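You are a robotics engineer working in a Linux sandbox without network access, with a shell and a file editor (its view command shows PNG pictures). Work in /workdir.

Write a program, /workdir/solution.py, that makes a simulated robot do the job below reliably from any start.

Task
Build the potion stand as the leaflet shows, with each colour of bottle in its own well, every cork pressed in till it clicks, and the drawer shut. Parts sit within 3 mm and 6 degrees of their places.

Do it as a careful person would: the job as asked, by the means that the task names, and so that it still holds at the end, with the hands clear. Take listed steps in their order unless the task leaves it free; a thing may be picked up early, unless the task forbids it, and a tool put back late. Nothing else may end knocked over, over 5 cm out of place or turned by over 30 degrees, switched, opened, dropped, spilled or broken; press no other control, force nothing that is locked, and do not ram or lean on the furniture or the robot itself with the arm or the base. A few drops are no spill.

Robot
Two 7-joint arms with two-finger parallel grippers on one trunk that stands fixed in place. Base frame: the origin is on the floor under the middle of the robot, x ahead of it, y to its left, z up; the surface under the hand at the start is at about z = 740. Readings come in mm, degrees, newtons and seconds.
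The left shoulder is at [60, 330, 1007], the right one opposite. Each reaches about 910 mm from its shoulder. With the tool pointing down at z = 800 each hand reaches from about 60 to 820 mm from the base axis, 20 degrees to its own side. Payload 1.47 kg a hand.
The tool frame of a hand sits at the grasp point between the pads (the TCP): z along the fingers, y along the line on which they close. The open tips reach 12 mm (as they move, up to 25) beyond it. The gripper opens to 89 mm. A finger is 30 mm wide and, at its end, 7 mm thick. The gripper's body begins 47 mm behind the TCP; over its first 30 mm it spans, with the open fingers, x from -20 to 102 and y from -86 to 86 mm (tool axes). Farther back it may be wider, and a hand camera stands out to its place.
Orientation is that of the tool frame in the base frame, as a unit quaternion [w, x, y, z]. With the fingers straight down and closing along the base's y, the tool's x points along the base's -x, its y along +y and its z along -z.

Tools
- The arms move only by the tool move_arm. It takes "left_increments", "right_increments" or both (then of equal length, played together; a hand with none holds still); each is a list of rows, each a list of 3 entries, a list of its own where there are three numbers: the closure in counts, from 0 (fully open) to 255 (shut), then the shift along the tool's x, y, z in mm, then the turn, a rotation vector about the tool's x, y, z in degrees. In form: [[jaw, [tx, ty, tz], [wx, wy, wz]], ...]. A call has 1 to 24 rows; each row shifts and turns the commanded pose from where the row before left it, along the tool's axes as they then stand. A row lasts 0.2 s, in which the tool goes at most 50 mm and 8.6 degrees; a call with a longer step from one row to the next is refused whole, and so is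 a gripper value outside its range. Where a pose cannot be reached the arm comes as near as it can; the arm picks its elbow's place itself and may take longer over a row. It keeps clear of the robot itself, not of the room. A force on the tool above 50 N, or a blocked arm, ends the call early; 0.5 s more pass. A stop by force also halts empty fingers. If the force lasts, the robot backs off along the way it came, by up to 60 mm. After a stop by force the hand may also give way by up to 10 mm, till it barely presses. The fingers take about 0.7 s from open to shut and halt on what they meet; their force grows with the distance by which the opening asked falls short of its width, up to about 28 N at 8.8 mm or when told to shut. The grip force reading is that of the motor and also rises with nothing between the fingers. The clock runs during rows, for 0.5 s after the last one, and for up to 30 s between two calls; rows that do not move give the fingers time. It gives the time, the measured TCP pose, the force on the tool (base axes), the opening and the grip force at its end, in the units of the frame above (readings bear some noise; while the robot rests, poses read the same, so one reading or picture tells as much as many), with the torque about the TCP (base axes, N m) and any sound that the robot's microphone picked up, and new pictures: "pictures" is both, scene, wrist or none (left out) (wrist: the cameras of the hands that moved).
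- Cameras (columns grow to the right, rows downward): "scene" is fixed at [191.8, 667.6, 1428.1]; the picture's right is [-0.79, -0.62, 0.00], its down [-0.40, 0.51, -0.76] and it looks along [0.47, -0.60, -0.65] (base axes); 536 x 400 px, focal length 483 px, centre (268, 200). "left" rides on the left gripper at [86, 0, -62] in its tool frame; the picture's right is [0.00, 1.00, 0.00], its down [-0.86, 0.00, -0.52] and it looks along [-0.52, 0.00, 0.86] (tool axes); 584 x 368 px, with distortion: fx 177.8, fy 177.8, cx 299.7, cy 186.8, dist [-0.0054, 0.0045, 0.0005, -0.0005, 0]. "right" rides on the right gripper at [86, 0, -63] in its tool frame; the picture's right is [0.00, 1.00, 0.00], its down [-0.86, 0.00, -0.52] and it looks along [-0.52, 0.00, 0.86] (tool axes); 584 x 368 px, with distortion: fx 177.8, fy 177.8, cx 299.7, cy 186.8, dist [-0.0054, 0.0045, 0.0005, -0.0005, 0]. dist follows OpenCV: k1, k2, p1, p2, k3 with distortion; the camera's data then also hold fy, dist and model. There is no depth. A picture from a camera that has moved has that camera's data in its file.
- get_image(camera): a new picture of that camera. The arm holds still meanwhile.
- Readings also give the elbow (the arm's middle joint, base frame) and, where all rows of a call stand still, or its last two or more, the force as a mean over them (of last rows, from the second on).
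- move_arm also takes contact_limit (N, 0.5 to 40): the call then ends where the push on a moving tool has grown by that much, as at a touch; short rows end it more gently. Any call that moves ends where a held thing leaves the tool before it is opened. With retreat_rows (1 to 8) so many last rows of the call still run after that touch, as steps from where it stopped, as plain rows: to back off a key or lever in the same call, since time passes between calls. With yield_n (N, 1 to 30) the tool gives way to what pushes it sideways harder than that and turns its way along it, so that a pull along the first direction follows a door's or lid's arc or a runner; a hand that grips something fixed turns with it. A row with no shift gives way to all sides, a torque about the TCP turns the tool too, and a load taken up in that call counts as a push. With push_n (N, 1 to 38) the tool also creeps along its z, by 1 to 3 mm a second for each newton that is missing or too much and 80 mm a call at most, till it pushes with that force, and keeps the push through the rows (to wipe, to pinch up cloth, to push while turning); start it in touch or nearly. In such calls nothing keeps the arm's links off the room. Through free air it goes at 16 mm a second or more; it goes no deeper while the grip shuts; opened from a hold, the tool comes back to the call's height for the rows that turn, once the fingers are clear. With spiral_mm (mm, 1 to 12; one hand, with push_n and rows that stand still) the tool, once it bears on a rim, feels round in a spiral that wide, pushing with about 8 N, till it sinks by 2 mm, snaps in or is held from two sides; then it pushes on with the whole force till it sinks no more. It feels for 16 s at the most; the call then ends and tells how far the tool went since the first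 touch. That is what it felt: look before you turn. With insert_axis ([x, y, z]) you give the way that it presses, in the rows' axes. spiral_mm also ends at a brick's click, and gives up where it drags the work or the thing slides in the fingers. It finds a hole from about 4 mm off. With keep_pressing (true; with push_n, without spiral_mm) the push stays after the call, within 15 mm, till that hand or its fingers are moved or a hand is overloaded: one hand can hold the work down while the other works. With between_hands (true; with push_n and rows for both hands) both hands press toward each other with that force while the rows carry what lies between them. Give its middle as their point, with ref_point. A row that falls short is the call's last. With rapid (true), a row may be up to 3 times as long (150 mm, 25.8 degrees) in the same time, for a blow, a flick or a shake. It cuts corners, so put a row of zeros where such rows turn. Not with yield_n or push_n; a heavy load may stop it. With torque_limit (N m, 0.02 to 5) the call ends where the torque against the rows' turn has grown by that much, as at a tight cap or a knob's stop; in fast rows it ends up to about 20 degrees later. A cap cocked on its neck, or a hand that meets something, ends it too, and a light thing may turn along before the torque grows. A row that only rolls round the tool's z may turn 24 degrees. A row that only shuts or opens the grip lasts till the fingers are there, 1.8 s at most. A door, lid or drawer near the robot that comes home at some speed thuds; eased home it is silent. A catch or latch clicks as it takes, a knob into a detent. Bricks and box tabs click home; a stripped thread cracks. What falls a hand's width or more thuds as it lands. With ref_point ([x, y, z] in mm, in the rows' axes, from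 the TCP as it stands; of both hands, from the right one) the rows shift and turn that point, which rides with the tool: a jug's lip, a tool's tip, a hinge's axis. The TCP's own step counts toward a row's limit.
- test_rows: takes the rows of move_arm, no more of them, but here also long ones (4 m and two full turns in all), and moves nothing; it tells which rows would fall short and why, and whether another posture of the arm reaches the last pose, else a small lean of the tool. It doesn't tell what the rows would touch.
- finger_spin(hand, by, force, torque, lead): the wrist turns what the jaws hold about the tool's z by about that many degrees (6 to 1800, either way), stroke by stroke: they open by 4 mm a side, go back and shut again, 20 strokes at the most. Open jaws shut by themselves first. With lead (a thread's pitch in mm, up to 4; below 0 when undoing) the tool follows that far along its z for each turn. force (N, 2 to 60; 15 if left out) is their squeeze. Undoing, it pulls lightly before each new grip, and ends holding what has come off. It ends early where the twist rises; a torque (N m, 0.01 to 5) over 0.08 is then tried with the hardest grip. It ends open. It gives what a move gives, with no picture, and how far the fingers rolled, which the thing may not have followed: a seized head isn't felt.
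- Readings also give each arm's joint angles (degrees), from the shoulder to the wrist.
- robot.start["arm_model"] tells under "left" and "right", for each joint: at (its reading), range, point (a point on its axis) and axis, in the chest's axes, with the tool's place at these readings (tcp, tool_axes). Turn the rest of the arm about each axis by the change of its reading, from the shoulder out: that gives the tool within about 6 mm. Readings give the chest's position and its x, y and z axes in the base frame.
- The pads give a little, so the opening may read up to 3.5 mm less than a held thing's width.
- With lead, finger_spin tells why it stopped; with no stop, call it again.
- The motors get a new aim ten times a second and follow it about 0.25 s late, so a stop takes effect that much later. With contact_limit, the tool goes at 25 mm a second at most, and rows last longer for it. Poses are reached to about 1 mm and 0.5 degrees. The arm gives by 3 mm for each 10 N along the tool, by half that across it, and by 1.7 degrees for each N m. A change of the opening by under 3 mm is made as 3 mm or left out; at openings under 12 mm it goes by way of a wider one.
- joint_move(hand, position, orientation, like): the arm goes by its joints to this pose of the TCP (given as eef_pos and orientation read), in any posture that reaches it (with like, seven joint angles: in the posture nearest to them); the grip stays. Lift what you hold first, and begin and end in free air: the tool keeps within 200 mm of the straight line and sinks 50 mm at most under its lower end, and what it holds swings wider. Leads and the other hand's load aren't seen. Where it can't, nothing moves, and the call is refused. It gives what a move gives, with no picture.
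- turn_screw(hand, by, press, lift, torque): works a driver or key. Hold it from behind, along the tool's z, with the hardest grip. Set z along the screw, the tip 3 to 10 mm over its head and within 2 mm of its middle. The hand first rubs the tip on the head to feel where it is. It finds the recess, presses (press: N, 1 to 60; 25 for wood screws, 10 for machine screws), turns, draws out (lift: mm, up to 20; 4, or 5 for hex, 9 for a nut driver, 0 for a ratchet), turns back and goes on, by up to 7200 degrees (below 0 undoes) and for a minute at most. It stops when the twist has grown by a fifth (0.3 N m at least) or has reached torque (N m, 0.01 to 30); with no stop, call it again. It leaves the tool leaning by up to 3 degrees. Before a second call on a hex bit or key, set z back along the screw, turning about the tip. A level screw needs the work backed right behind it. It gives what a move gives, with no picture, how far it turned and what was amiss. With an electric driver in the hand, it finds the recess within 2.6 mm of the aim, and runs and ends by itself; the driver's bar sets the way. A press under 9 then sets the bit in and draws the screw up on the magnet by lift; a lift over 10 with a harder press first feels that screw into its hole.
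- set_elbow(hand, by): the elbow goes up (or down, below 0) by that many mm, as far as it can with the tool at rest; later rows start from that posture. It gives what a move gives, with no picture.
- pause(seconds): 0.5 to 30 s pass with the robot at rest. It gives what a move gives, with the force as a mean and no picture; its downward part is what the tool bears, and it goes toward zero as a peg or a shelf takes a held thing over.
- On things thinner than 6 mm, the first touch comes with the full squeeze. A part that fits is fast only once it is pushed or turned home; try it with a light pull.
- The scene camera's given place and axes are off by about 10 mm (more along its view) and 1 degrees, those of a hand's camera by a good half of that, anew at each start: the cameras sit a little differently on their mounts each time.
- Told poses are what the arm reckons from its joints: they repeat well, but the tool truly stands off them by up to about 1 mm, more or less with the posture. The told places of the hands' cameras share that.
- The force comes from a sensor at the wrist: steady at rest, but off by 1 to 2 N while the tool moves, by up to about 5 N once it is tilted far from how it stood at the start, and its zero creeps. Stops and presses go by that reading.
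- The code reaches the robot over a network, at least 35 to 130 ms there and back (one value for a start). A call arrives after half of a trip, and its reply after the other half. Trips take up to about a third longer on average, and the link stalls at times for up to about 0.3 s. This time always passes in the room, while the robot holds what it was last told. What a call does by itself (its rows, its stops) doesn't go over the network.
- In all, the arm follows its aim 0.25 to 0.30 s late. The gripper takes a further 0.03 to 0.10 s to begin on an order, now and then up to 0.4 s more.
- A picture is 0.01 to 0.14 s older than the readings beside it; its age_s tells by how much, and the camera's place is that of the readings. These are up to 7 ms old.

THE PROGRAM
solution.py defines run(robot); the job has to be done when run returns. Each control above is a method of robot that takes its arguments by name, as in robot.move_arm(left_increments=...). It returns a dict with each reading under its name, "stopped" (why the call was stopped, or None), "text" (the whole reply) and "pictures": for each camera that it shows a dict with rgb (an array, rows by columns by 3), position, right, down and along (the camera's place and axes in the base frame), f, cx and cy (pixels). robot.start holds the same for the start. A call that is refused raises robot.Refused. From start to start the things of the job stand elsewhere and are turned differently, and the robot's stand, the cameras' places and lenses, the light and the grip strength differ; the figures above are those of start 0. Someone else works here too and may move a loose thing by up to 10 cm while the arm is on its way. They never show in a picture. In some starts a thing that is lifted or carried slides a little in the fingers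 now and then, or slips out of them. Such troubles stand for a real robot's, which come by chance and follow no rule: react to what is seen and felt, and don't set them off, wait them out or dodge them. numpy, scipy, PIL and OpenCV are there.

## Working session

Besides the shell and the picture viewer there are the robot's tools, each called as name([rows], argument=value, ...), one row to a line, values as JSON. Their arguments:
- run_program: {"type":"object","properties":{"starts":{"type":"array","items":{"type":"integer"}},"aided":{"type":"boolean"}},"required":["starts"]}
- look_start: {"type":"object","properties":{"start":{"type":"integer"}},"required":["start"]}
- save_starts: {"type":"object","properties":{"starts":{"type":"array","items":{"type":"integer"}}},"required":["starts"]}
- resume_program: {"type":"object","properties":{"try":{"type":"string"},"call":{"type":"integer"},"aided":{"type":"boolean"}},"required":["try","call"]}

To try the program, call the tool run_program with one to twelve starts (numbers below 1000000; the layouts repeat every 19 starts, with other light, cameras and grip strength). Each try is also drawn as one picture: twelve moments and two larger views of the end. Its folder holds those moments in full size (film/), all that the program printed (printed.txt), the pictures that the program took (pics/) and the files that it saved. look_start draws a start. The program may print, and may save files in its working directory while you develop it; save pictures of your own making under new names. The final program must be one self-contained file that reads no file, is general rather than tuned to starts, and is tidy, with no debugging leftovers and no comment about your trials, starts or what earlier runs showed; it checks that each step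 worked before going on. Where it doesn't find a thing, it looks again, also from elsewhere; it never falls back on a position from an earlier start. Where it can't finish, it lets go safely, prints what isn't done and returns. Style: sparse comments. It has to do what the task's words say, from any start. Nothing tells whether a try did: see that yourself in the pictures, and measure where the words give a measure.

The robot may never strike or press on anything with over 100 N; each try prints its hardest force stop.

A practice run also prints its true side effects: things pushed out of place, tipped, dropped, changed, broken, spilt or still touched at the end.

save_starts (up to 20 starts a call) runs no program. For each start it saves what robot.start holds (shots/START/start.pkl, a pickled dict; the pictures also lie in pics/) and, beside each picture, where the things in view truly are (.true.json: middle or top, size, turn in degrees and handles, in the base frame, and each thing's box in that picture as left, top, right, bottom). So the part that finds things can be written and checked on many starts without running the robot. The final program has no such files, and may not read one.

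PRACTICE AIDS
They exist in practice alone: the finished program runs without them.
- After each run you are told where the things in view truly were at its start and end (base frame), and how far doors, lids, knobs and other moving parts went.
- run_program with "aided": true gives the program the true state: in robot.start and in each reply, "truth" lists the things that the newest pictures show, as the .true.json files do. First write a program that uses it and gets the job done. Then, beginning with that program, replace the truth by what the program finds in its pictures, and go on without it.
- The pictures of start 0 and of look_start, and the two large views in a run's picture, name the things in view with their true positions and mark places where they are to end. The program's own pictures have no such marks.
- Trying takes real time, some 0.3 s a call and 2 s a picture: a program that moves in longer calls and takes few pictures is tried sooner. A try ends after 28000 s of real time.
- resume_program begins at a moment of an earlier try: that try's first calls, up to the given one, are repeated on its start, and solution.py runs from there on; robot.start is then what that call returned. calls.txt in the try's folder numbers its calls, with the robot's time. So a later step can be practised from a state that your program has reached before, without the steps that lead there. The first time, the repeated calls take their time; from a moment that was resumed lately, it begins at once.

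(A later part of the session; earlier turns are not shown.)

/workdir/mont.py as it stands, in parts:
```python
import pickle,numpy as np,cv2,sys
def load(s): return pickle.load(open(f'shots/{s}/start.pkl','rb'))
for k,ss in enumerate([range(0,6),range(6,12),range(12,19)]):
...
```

View /workdir/v/scene0.png

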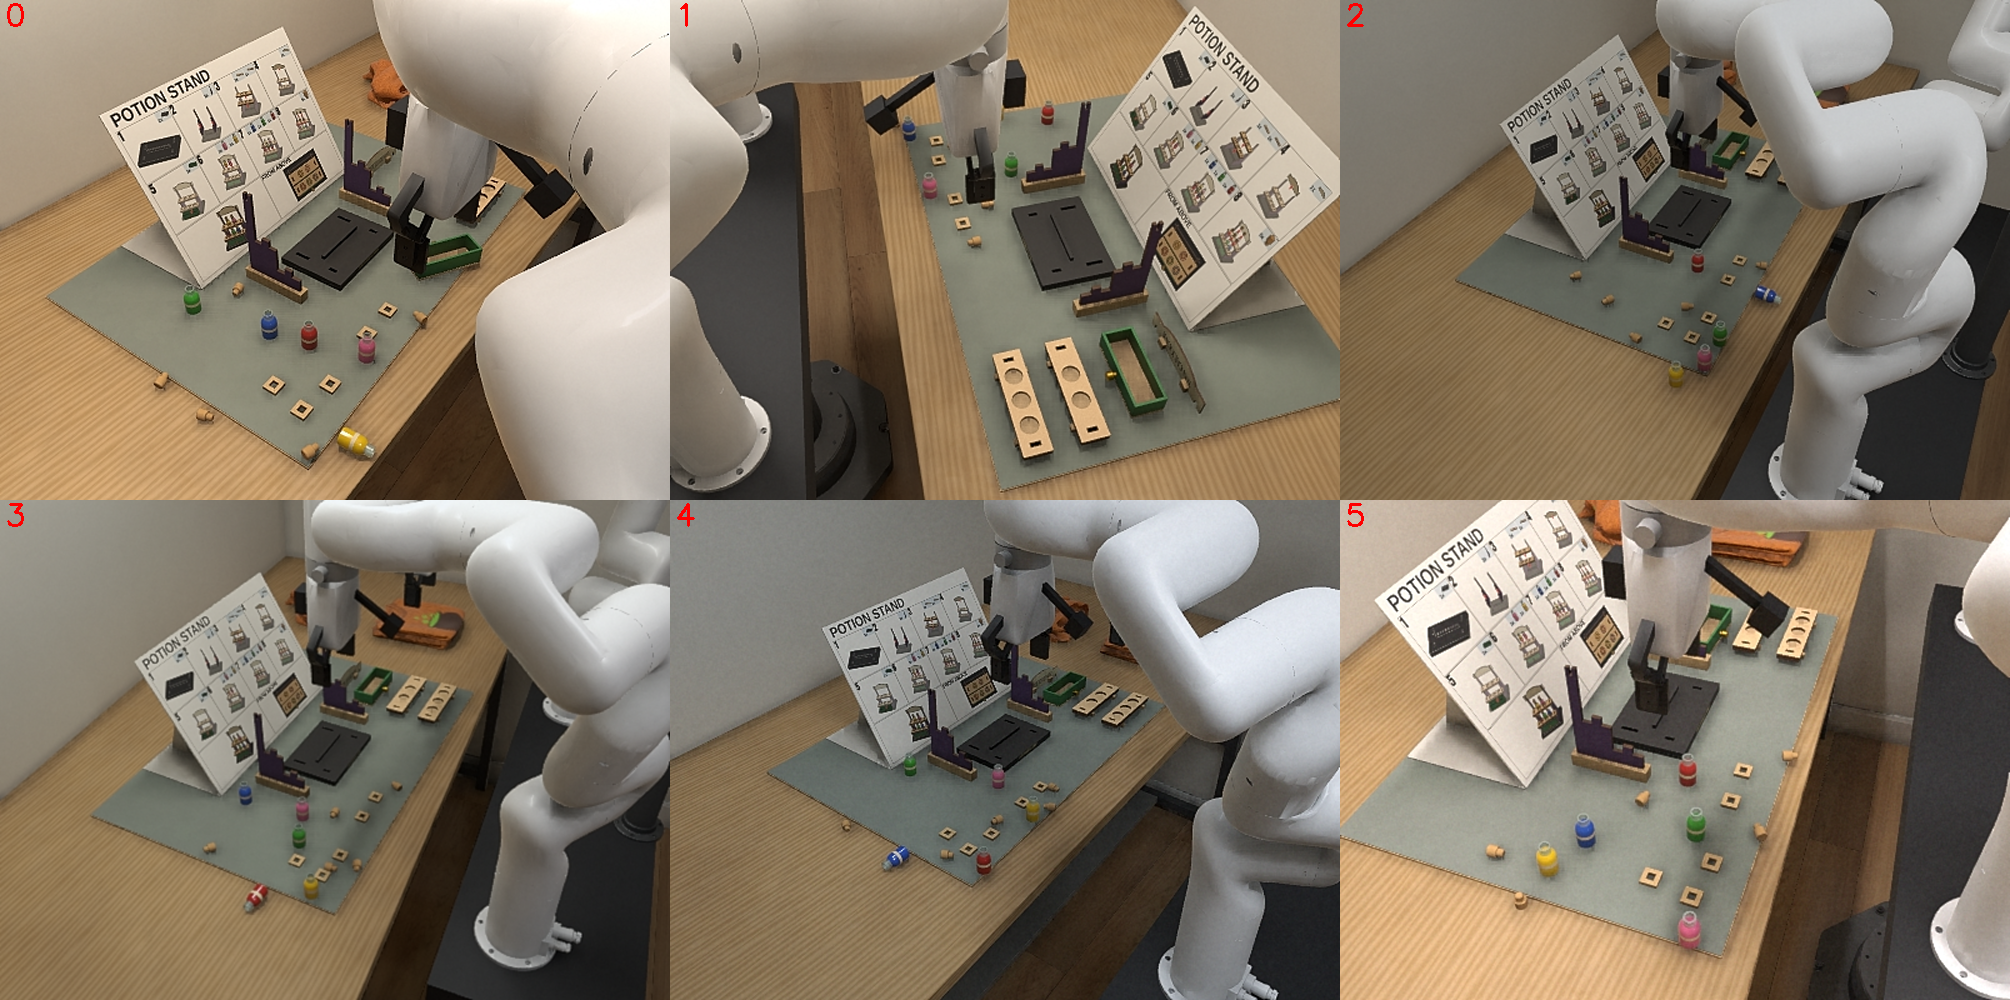

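```bash
cd /workdir
cat > lib0.py <<'E'
import numpy as np, cv2, pickle
from scipy.spatial.transform import Rotation as Rot
def quat2R(q): return Rot.from_quat([q[1],q[2],q[3],q[0]]).as_matrix()
def R2quat(R):
    q=Rot.from_matrix(R).as_quat(); return [float(q[3]),float(q[0]),float(q[1]),float(q[2])]
def rz(a): return Rot.from_euler('z',a,degrees=True).as_matrix()
def ry(a): return Rot.from_euler('y',a,degrees=True).as_matrix()
def rx(a): return Rot.from_euler('x',a,degrees=True).as_matrix()
DOWN=np.diag([-1.,1,-1])
class Arm:
    def __init__(s,robot,side):
        s.r=robot; s.side=side; s.jaw=0; s.upd(robot.start)
    def upd(s,o):
        s.o=o; s.p=np.array(o[s.side+'_eef_pos'],float); s.R=quat2R(o[s.side+'_orientation'])
    def rows(s,p,R,step=45,rstep=8,p0=None,R0=None):
        p0=s.p if p0 is None else p0; R0=s.R if R0 is None else R0
        w=Rot.from_matrix(R0.T@R).as_rotvec(); d=np.array(p)-p0
        n=max(1,int(np.ceil(max(np.linalg.norm(d)/step,np.degrees(np.linalg.norm(w))/rstep))))
        out=[]
        for i in range(n):
            Ri=R0@Rot.from_rotvec(w*i/n).as_matrix()
            out.append([s.jaw,(Ri.T@d/n).tolist(),np.degrees(w/n).tolist()])
        return out
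    def go(s,p,R=None,step=45,rstep=8,**kw):
        R=s.R if R is None else R
        rows=s.rows(p,R,step,rstep)
        for i in range(0,len(rows),24):
            o=s.r.move_arm(**{s.side+'_increments':rows[i:i+24]},**kw); s.upd(o)
            if o['stopped']: print('STOP',o['stopped']); break
        e=Rot.from_matrix(s.R.T@R).magnitude()
        print(s.side,'go',np.round(p,1),'err',np.round(s.p-p,1),round(np.degrees(e),2),'t',o['clock'])
        return o
    def grip(s,j):
        s.jaw=j; o=s.r.move_arm(**{s.side+'_increments':[[j,[0,0,0],[0,0,0]]]}); s.upd(o); return o
    def pic(s,name=None):
        o=s.r.get_image(camera=s.side); c=o['pictures'][s.side]
        if name: pickle.dump(dict(c,p=s.p,R=s.R,truth=o.get('truth')),open(name+'.pkl','wb'))
        return c
    def campose(s,c,R):
        return np.array(c)-R@np.array([86,0,-62.])
E
cat > solution.py <<'E'
import sys; sys.path.insert(0,'/workdir')
from lib0 import *
def run(robot):
    L=Arm(robot,'left'); Rr=Arm(robot,'right')
    print([ (t['name'],t['centre']) for t in robot.start['truth']] if isinstance(robot.start['truth'],list) else robot.start['truth'])
    # start 8
    Rr.go([400,-330,1050],DOWN)
    k=0
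    for (p,pitch) in [([470,-63,1020],-20),([540,-63,990],-20),([540,-140,990],-20),([540,20,990],-20),([500,-63,900],-20)]:
        o=L.go(p,ry(pitch)@DOWN); L.pic(f'a{k}'); k+=1
    print(o['text'])
    robot.get_image(camera='scene')
E
python - <<'E'
import pickle,cv2,numpy as np
d=pickle.load(open('/workdir/shots/8/start.pkl','rb'))
ims=[cv2.resize(d['pictures'][c]['rgb'][:,:,::-1],(900,600),interpolation=cv2.INTER_CUBIC) for c in ['scene','left']]
cv2.imwrite('/workdir/v/a.png',np.hstack(ims))
E
```

```text
(no output)
```

View /workdir/v/a.png

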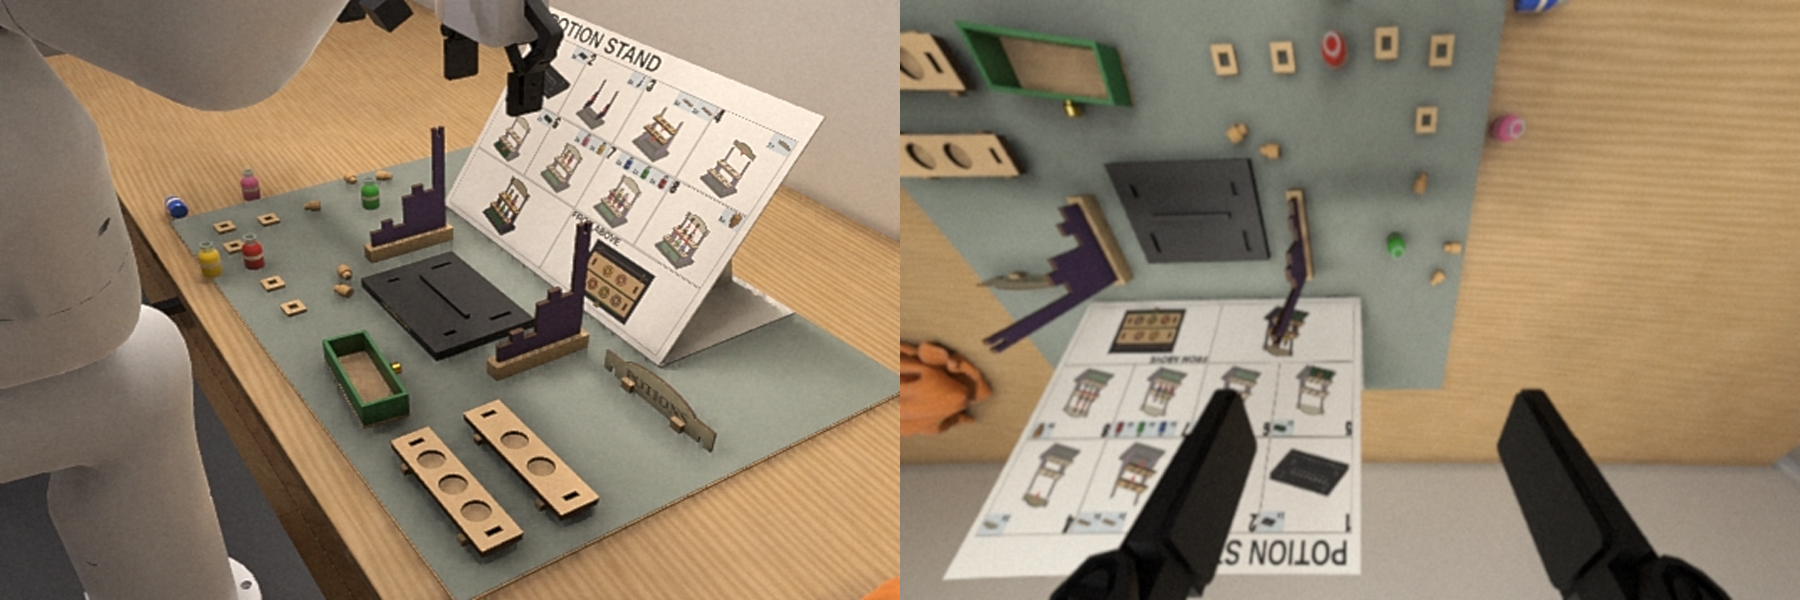

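```bash
cd /workdir; cat >> lib0.py <<'E'
def ray(c,u,v):
    K=np.array([[c['f'],0,c['cx']],[0,c.get('fy',c['f']),c['cy']],[0,0,1.]])
    x=cv2.undistortPoints(np.array([[[u,v]]],float),K,np.array(c.get('dist',np.zeros(5))))[0,0]
    d=c['right']*x[0]+c['down']*x[1]+c['along']; return np.array(c['position'],float),d/np.linalg.norm(d)
def tri(rays):
    A=sum(np.eye(3)-np.outer(d,d) for o,d in rays); b=sum((np.eye(3)-np.outer(d,d))@o for o,d in rays)
    return np.linalg.solve(A,b)
def onz(c,u,v,z):
    o,d=ray(c,u,v); return o+d*(z-o[2])/d[2]
E
python - <<'E'
from lib0 import *
d=pickle.load(open('/workdir/shots/8/start.pkl','rb'))['pictures']
print(tri([ray(d['scene'],490,77.3),ray(d['left'],28.5,355)]))
print(tri([ray(d['scene'],394.3,241.3),ray(d['left'],122,183)]))
print(onz(d['left'],122,183,746),onz(d['left'],300,183,746))
E
```

```text
[ 718.26992403 -260.08734346 1013.21180657]
[ 565.61710154 -270.24394702  751.02887502]
[ 566.02337144 -274.2845288   746.        ] [565.44100938 162.65846611 746.        ]
```

```bash
cd /workdir; cat > solution.py <<'E'
import sys; sys.path.insert(0,'/workdir')
from lib0 import *
def run(robot):
    L=Arm(robot,'left'); Rr=Arm(robot,'right')
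    print(robot.start.get('truth'))
    Rr.go([380,-380,1100],DOWN)
    k=0
    n=np.array([-0.866,0,0.5]); up=np.array([0.5,0,0.866])
    R=ry(-50)@DOWN
    L.go([500,100,1080],R)
    for (s,y) in [(290,100),(290,0),(290,-105),(290,-210),(290,-90),(200,-90),(200,-35),(115,-35),(115,-90)]:
        p=np.array([566,y,750])+up*s+n*35
        o=L.go(p,R); L.pic(f'a{k}'); k+=1
    print(o['text'])
    L.go([500,-63,1080],R)
    robot.get_image(camera='scene')
E
```

```text
(no output)
```

run_program(starts=[8], aided=true)

```text
start 8: the program ran to its end; ended at 18 s after 22 calls; force stops 0; side effects: none; picture: runs/003_start8/film.png
truly, at the start (base frame, mm): potion stand base middle [440.0, -63.0, 757.0], turned -89.0 degrees; stepped side middle [468.0, 72.0, 830.0], turned 1.0 degrees; stepped side middle [472.0, -198.0, 830.0], turned 1.0 degrees; three-well shelf middle [299.0, -325.0, 760.0], turned -89.0 degrees; two-well shelf middle [374.0, -324.0, 760.0], turned -89.0 degrees; potions sign middle [524.0, -317.0, 766.0], turned -89.0 degrees; herb drawer middle [308.0, -152.0, 762.0], turned 84.0 degrees; potion bottle middle [291.0, 129.0, 769.0], turned 177.0 degrees; potion bottle middle [477.0, 197.0, 769.0], turned 114.0 degrees; potion bottle middle [254.0, 324.0, 751.0], turned -180.0 degrees; potion bottle middle [242.0, 137.0, 769.0], turned 68.0 degrees; potion bottle middle [354.0, 312.0, 763.0], turned 180.0 degrees; cork middle [372.0, 48.0, 753.0], turned -95.0 degrees; cork middle [406.0, 226.0, 753.0], turned 163.0 degrees; cork middle [528.0, 260.0, 753.0], turned -41.0 degrees; cork middle [485.0, 274.0, 753.0], turned -89.0 degrees
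truly, at the end (base frame, mm): potion stand base middle [440.0, -63.0, 757.0], turned -89.0 degrees; stepped side middle [468.0, 72.0, 830.0], turned 1.0 degrees; stepped side middle [472.0, -198.0, 830.0], turned 1.0 degrees; three-well shelf middle [299.0, -325.0, 760.0], turned -89.0 degrees; two-well shelf middle [374.0, -324.0, 760.0], turned -89.0 degrees; potions sign middle [524.0, -317.0, 766.0], turned -89.0 degrees; herb drawer middle [308.0, -152.0, 762.0], turned 84.0 degrees; potion bottle middle [291.0, 129.0, 769.0], turned 177.0 degrees; potion bottle middle [477.0, 197.0, 769.0], turned 114.0 degrees; potion bottle middle [242.0, 137.0, 769.0], turned 68.0 degrees; cork middle [372.0, 48.0, 753.0], turned -95.0 degrees; cork middle [406.0, 226.0, 753.0], turned 163.0 degrees; cork middle [528.0, 260.0, 753.0], turned -41.0 degrees; cork middle [485.0, 274.0, 753.0], turned -89.0 degrees; cork middle [354.0, 15.0, 753.0], turned 117.0 degrees; potion stand leaflet middle [659.0, -60.0, 879.0], turned -89.0 degrees
746.0, 792.0]}, {'name': 'potion bottle', 'centre': [254.0, 324.0, 751.0], 'size': [24.0, 24.0, 46.0], 'yaw': -180.0, 'tilt': 92, 'foot_top_z': [735.0, 768.0]}, {'name': 'potion bottle', 'centre': [242.0, 137.0, 769.0], 'size': [24.0, 24.0, 46.0], 'yaw': 68.0, 'tilt': 0, 'foot_top_z': [746.0, 792.0]}, {'name': 'potion bottle', 'centre': [354.0, 312.0, 763.0], 'size': [24.0, 24.0, 46.0], 'yaw': 180.0, 'tilt': 0, 'foot_top_z': [740.0, 786.0]}, {'name': 'cork', 'centre': [372.0, 48.0, 753.0], 'size': [15.0, 15.0, 21.0], 'yaw': -95.0, 'tilt': 90, 'foot_top_z': [746.0, 761.0]}, {'name': 'cork', 'centre': [406.0, 226.0, 753.0], 'size': [15.0, 15.0, 21.0], 'yaw': 163.0, 'tilt': 90, 'foot_top_z': [746.0, 761.0]}, {'name': 'cork', 'centre': [528.0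, 260.0, 753.0], 'size': [15.0, 15.0, 21.0], 'yaw': -41.0, 'tilt': 90, 'foot_top_z': [746.0, 761.0]}, {'name': 'cork', 'centre': [485.0, 274.0, 753.0], 'size': [15.0, 15.0, 21.0], 'yaw': -89.0, 'tilt': 90, 'foot_top_z': [746.0, 761.0]}]
right go [ 380 -380 1100] err [-0.1  1.3  0.4] 0.16 t 2.7
left go [ 500  100 1080] err [ 0.6 -0.2  0.1] 0.23 t 4.7
left go [ 680.7  100.  1018.6] err [-0.3 -0.5  1. ] 0.15 t 6.3
left go [ 680.7    0.  1018.6] err [ 1.2  1.5 -0.7] 0.24 t 7.5
left go [ 680.7 -105.  1018.6] err [-1.3 -1.4 -0.3] 0.15 t 9.0
left go [ 680.7 -210.  1018.6] err [-0.2  1.1  0.6] 0.52 t 10.2
left go [ 680.7  -90.  1018.6] err [-0.5 -0.1 -0.1] 0.34 t 11.6
left go [635.7 -90.  940.7] err [-0.2 -0.6 -1. ] 0.23 t 12.8
left go [635.7 -35.  940.7] err [ 0.1 -0.1  0.7] 0.16 t 13.9
left go [593.2 -35.  867.1] err [0.6 1.2 0.4] 0.25 t 15.0
left go [593.2 -90.  867.1] err [-0.4 -0.4 -0.9] 0.35 t 16.2
clock: 16.2
left_eef_pos: [592.8, -90.4, 866.2]
left_orientation: [0.42, 0.001, 0.907, 0.001]
left_wrist_force: [0.8, 0.8, -0.7]
left_wrist_torque: [-0.07, -0.02, -0.1]
left_opening: 88.8
left_grasp_force: 0.1
left_joint angles: [65.7, 35.1, -26.9, 102.4, -65.7, 21.6, -74.5]
left_elbow: [166.8, 151.2, 1220.0]
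right_eef_pos: [380.1, -379.0, 1100.3]
right_orientation: [0.001, 0.0, 1.0, -0.001]
right_wrist_force: [0.4, 0.0, -0.1]
right_wrist_torque: [0.0, 0.06, 0.0]
right_opening: 88.8
right_grasp_force: 0.0
right_joint angles: [63.1, -49.9, -42.5, 120.0, -31.7, 99.5, -153.3]
right_elbow: [1.7, -524.0, 1225.1]
left joints allow a turn about the tool's z of: [100.0, -340.0]
chest position: [0.2, 0.0, 1006.9]
chest axes: [[1.0, 0.0, -0.0001], [0.0, 1.0, 0.0], [0.0001, 0.0, 1.0]]
left go [ 500  -63 1080] err [-1.3  1.5  0. ] 0.3 t 18.2
```

```bash
cd /workdir; ls runs/003_start8 runs/003_start8/pics; head -c 600 runs/003_start8/printed.txt; cat runs/003_start8/calls.txt | head -5 | cut -c1-300; cat > show.py <<'E'
import sys,pickle,cv2,numpy as np
# show.py scale ncols files...  (rotates wrist pictures by 180)
sc=float(sys.argv[1]); nc=int(sys.argv[2]); ims=[]
for f in sys.argv[3:]:
    im=pickle.load(open(f,'rb'))['rgb'][:,:,::-1] if f.endswith('pkl') else cv2.imread(f)
    if im.shape[1]==584: im=im[::-1,::-1]
    im=cv2.resize(im,(int(584*sc),int(368*sc)),interpolation=cv2.INTER_CUBIC)
    cv2.putText(im,f.split('/')[-1],(3,14),0,0.5,(0,0,255),1); ims.append(im)
while len(ims)%nc: ims.append(np.zeros_like(ims[0]))
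cv2.imwrite('/workdir/v/a.png',np.vstack([np.hstack(ims[i:i+nc]) for i in range(0,len(ims),nc)]))
E
python show.py 1.6 2 runs/003_start8/a{0,1,2,3,6,8}.pkl
```

```text
runs/003_start8:
a0.pkl
a1.pkl
a2.pkl
a3.pkl
a4.pkl
a5.pkl
a6.pkl
a7.pkl
a8.pkl
calls.txt
film
film.png
pics
printed.txt
solution.py

runs/003_start8/pics:
000_left.json
000_left.png
000_right.json
000_right.png
000_scene.json
000_scene.png
005_left.json
005_left.png
007_left.json
007_left.png
009_left.json
009_left.png
011_left.json
011_left.png
014_left.json
014_left.png
016_left.json
016_left.png
018_left.json
018_left.png
020_left.json
020_left.png
022_left.json
022_left.png
025_scene.json
025_scene.png
[{'name': 'potion stand base', 'centre': [440.0, -63.0, 757.0], 'size': [170.0, 120.0, 22.0], 'yaw': -89.0, 'tilt': 0, 'foot_top_z': [746.0, 768.0]}, {'name': 'stepped side', 'centre': [468.0, 72.0, 830.0], 'size': [100.0, 6.0, 168.0], 'yaw': 1.0, 'tilt': 0, 'foot_top_z': [746.0, 913.0]}, {'name': 'stepped side', 'centre': [472.0, -198.0, 830.0], 'size': [100.0, 6.0, 168.0], 'yaw': 1.0, 'tilt': 0, 'foot_top_z': [746.0, 913.0]}, {'name': 'three-well shelf', 'centre': [299.0, -325.0, 760.0], 'size': [150.0, 38.0, 10.0], 'yaw': -89.0, 'tilt': 0, 'foot_top_z': [755.0, 765.0]}, {'name': 'two-well s1 2.7 s move_arm
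2 4.7 s move_arm
3 6.3 s move_arm
4 6.3 s get_image
5 7.5 s move_arm
```

View /workdir/v/a.png

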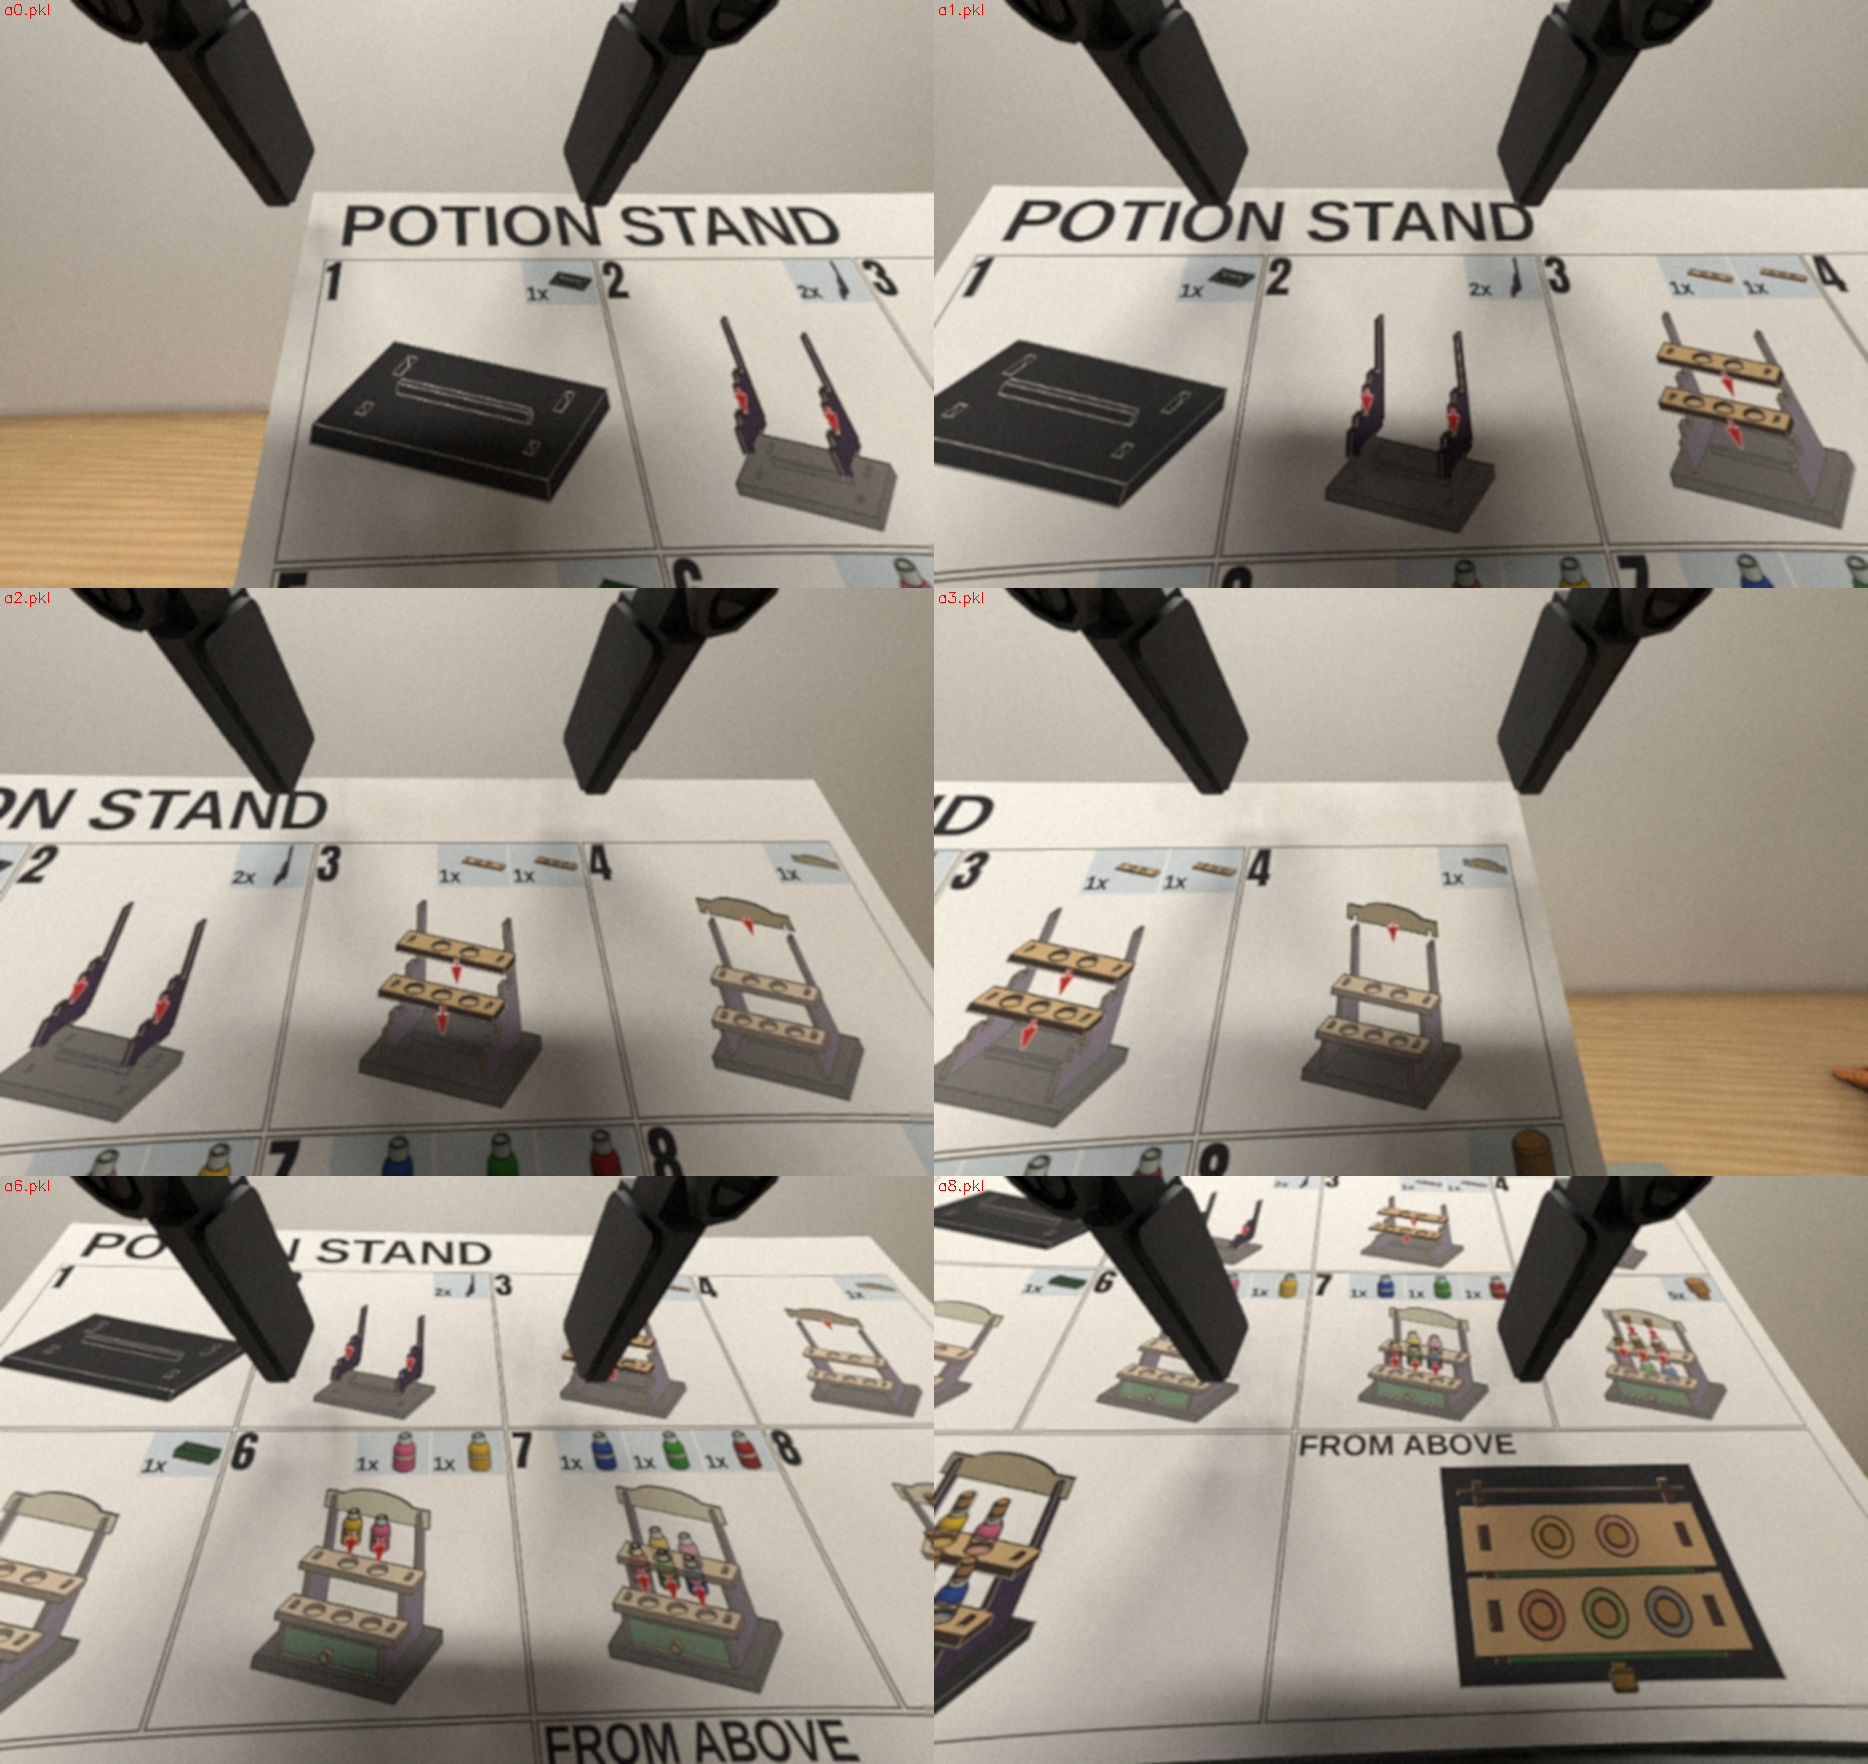

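```bash
cd /workdir
cat >> lib0.py <<'E'
def proj(c,P):
    P=np.asarray(P,float)-c['position']; z=P@c['along']; x=P@c['right']/z; y=P@c['down']/z
    if 'dist' in c:
        k1,k2,p1,p2,k3=c['dist']; r=x*x+y*y; g=1+k1*r+k2*r*r+k3*r**3
        x,y=x*g+2*p1*x*y+p2*(r+2*x*x), y*g+p1*(r+2*y*y)+2*p2*x*y
    return np.stack([c['f']*x+c['cx'],c.get('fy',c['f'])*y+c['cy']],-1)
def warp(c,o,eu,ev,nu,nv):
    U,V=np.meshgrid(np.arange(nu),np.arange(nv)); P=np.asarray(o)+U[...,None]*np.asarray(eu)+V[...,None]*np.asarray(ev)
    uv=proj(c,P).astype(np.float32); return cv2.remap(c['rgb'],uv[...,0],uv[...,1],cv2.INTER_CUBIC)
E
python - <<'E'
from lib0 import *
import json
ims=[]
for s in range(19):
    d=pickle.load(open(f'shots/{s}/start.pkl','rb'))['pictures']
    b=[t for c in['scene','left','right'] for t in json.load(open(f'shots/{s}/pics/000_{c}.true.json'))['things'] if 'base' in t['name']][0]
    R=rz(b['yaw']+90); o=np.array([*b['centre'][:2],750])
    up=R@np.array([.5,0,.866]); 
    row=[]
    for c in['scene','left','right']:
        row.append(warp(d[c],o+R@np.array([125,20,0])+up*200,R@[0,-1.1,0],-up*1.1,210,190))
    im=np.hstack(row)[:,:,::-1].copy(); cv2.putText(im,str(s),(3,20),0,0.7,(0,0,255),2); ims.append(im)
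ims+= [ims[0]*0]*2
cv2.imwrite('v/a.png',np.vstack([np.hstack(ims[i:i+3]) for i in range(0,21,3)]))
E
```

```text
(no output)
```

View /workdir/v/a.png

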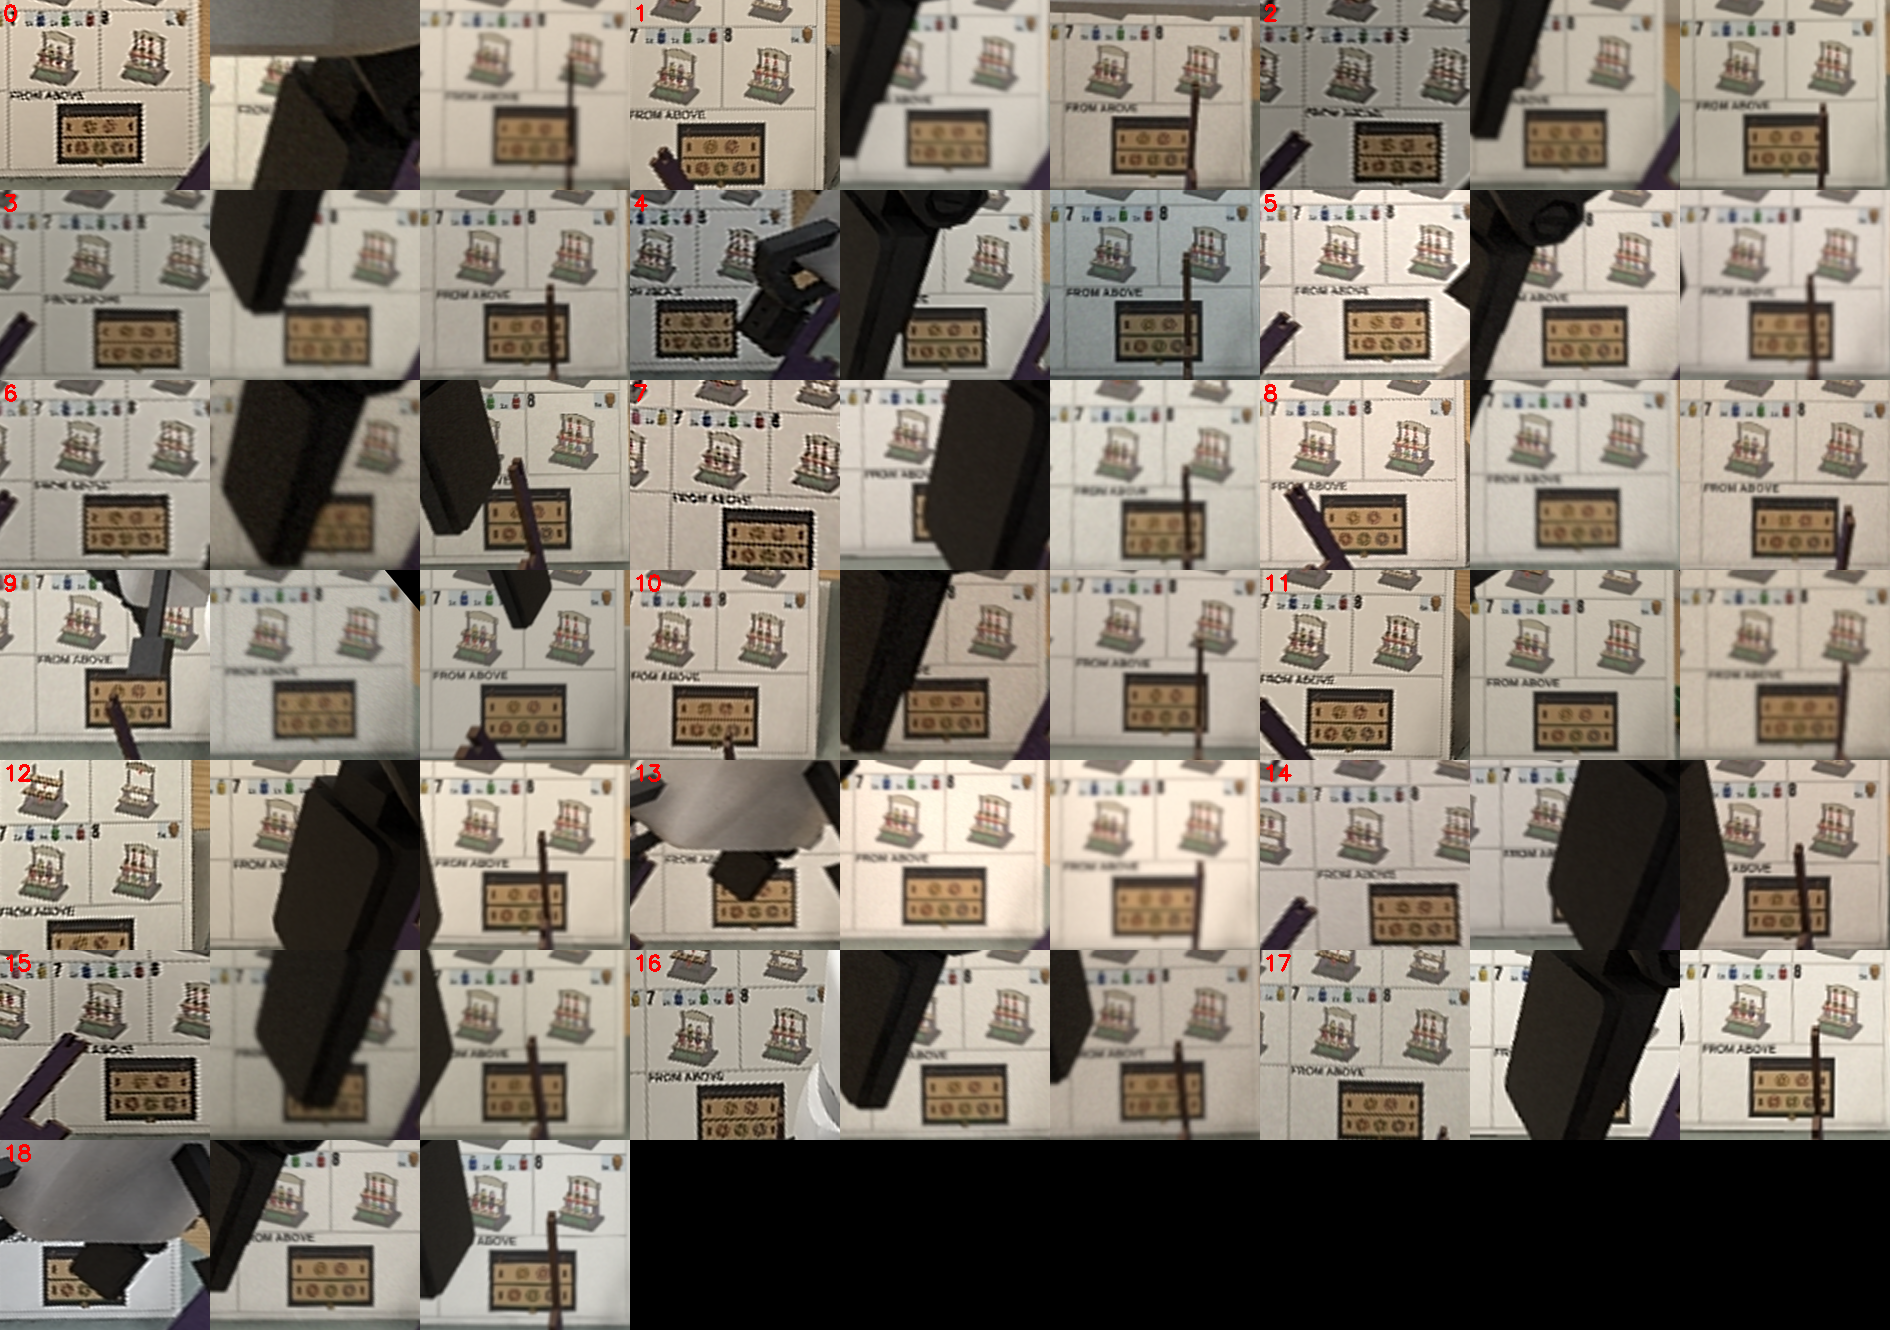

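```bash
cd /workdir
cat >> lib0.py <<'E'
CAMT=np.array([86,0,-62.5])
def lookpose(t,az,pitch,d):
    # camera looks at t, heading az, tool pitched forward by pitch
    R=rz(az)@ry(-pitch)@DOWN; a=R@np.array([-0.3,0,0.954])
    return np.array(t)-a*d-R@CAMT,R
E
cat > solution.py <<'E'
import sys; sys.path.insert(0,'/workdir')
from lib0 import *
def run(robot):
    L=Arm(robot,'left'); Q=Arm(robot,'right')
    def snap(A,n):
        c=A.pic(); pickle.dump(dict(c,p=A.p,R=A.R,w=A.o[A.side+'_opening'],q=A.o[A.side+'_joint angles'],o={k:v for k,v in A.o.items() if k!='pictures'}),open(n+'.pkl','wb'))
    Q.go([400,-420,1100],DOWN)
    # fingers over the bare table
    L.go([450,520,1000],DOWN); L.go([450,520,880],DOWN)
    for j in [0,60,120,180,230,255,0]:
        L.grip(j); snap(L,f'Lf{j}'); print(j,L.o['left_opening'],L.o['left_grasp_force'],L.o['clock'])
    L.go([450,520,1000],DOWN)
    k=0
    for az,pitch,d in [(0,0,330),(-50,0,330),(-90,0,330),(40,0,330),(0,30,380),(-30,-20,330),(30,-20,330)]:
        p,R=lookpose([480,-20,760],az,pitch,d); p[2]=max(p[2],990); L.go(p,R); snap(L,f'Lb{k}'); k+=1
    k=0
    L.go([400,-63,990],DOWN)
    for t,az,pitch,d in [([440,-63,758],0,0,150),([440,-63,758],0,-15,140),([440,-63,770],0,25,170),([440,-63,758],-20,0,200)]:
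        p,R=lookpose(t,az,pitch,d); L.go(p,R); snap(L,f'Lbase{k}'); k+=1
    L.go([400,-63,1000],DOWN)
    L.go([450,200,1000],rz(-90)@DOWN)
    k=0
    for t,az,pitch,d in [([468,72,830],-90,20,170),([468,72,830],-90,45,170),([468,72,830],-60,30,170)]:
        p,R=lookpose(t,az,pitch,d); L.go(p,R); snap(L,f'Lside{k}'); k+=1
    L.go([400,200,1000],DOWN)
    k=0
    for t,az,pitch,d in [([477,197,769],0,0,140),([477,197,769],0,35,130),([406,226,753],0,0,110),([406,226,753],-60,0,110),([254,324,751],-60,0,120),([254,324,751],-90,-10,110)]:
        p,R=lookpose(t,az,pitch,d); p[2]=max(p[2],815); L.go(L.p+[0,0,40]);L.go(p+[0,0,40],R); L.go(p,R); snap(L,f'Lsm{k}'); k+=1
    L.go(L.p+[0,0,150]); L.go([400,400,1050],DOWN)
    Q.go([400,-560,1000],DOWN); Q.go([400,-560,880],DOWN)
    for j in [0,60,120,180,230,255,0]:
        Q.grip(j); snap(Q,f'Rf{j}')
    Q.go([400,-520,1000],DOWN)
    k=0
    for az,pitch,d in [(0,0,330),(50,0,330),(90,0,330),(-40,0,330),(0,30,380),(30,-20,330),(-30,-20,330)]:
        p,R=lookpose([450,-150,760],az,pitch,d); p[2]=max(p[2],990); Q.go(p,R); snap(Q,f'Rb{k}'); k+=1
    Q.go([350,-330,990],DOWN)
    k=0
    for t,az,pitch,d in [([299,-325,765],0,-10,110),([374,-324,765],0,-10,110),([374,-324,765],0,25,130),([340,-324,765],70,10,140),([524,-317,766],0,30,130),([524,-317,766],0,0,130),([308,-152,770],0,-10,125),([308,-152,770],80,0,130),([308,-152,770],100,20,140)]:
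        p,R=lookpose(t,az,pitch,d); p[2]=max(p[2],805); Q.go(Q.p+[0,0,40]);Q.go(p+[0,0,40],R); Q.go(p,R); snap(Q,f'Rsm{k}'); k+=1
    Q.go([330,-200,1000]); Q.go([380,-100,1000],rz(90)@DOWN)
    k=0
    for p,R in [([380,150,1000],rz(-90)@ry(-50)@DOWN),([380,150,1100],rz(-90)@ry(-50)@DOWN)]:
        L.go(p,R); snap(L,f'Lg{k}'); k+=1
    Q.go([380,-100,1000],DOWN); snap(L,f'Lg{k}'); k+=1
    Q.grip(255); snap(L,f'Lg{k}'); k+=1
    L.go([380,100,1020]); snap(L,f'Lg{k}'); k+=1
    Q.go([380,-60,1000],rz(90)@DOWN); snap(L,f'Lg{k}'); k+=1
    Q.grip(0); snap(L,f'Lg{k}'); k+=1
    Q.go([380,-60,1000],DOWN); snap(L,f'Lg{k}'); k+=1
E
```

```text
(no output)
```

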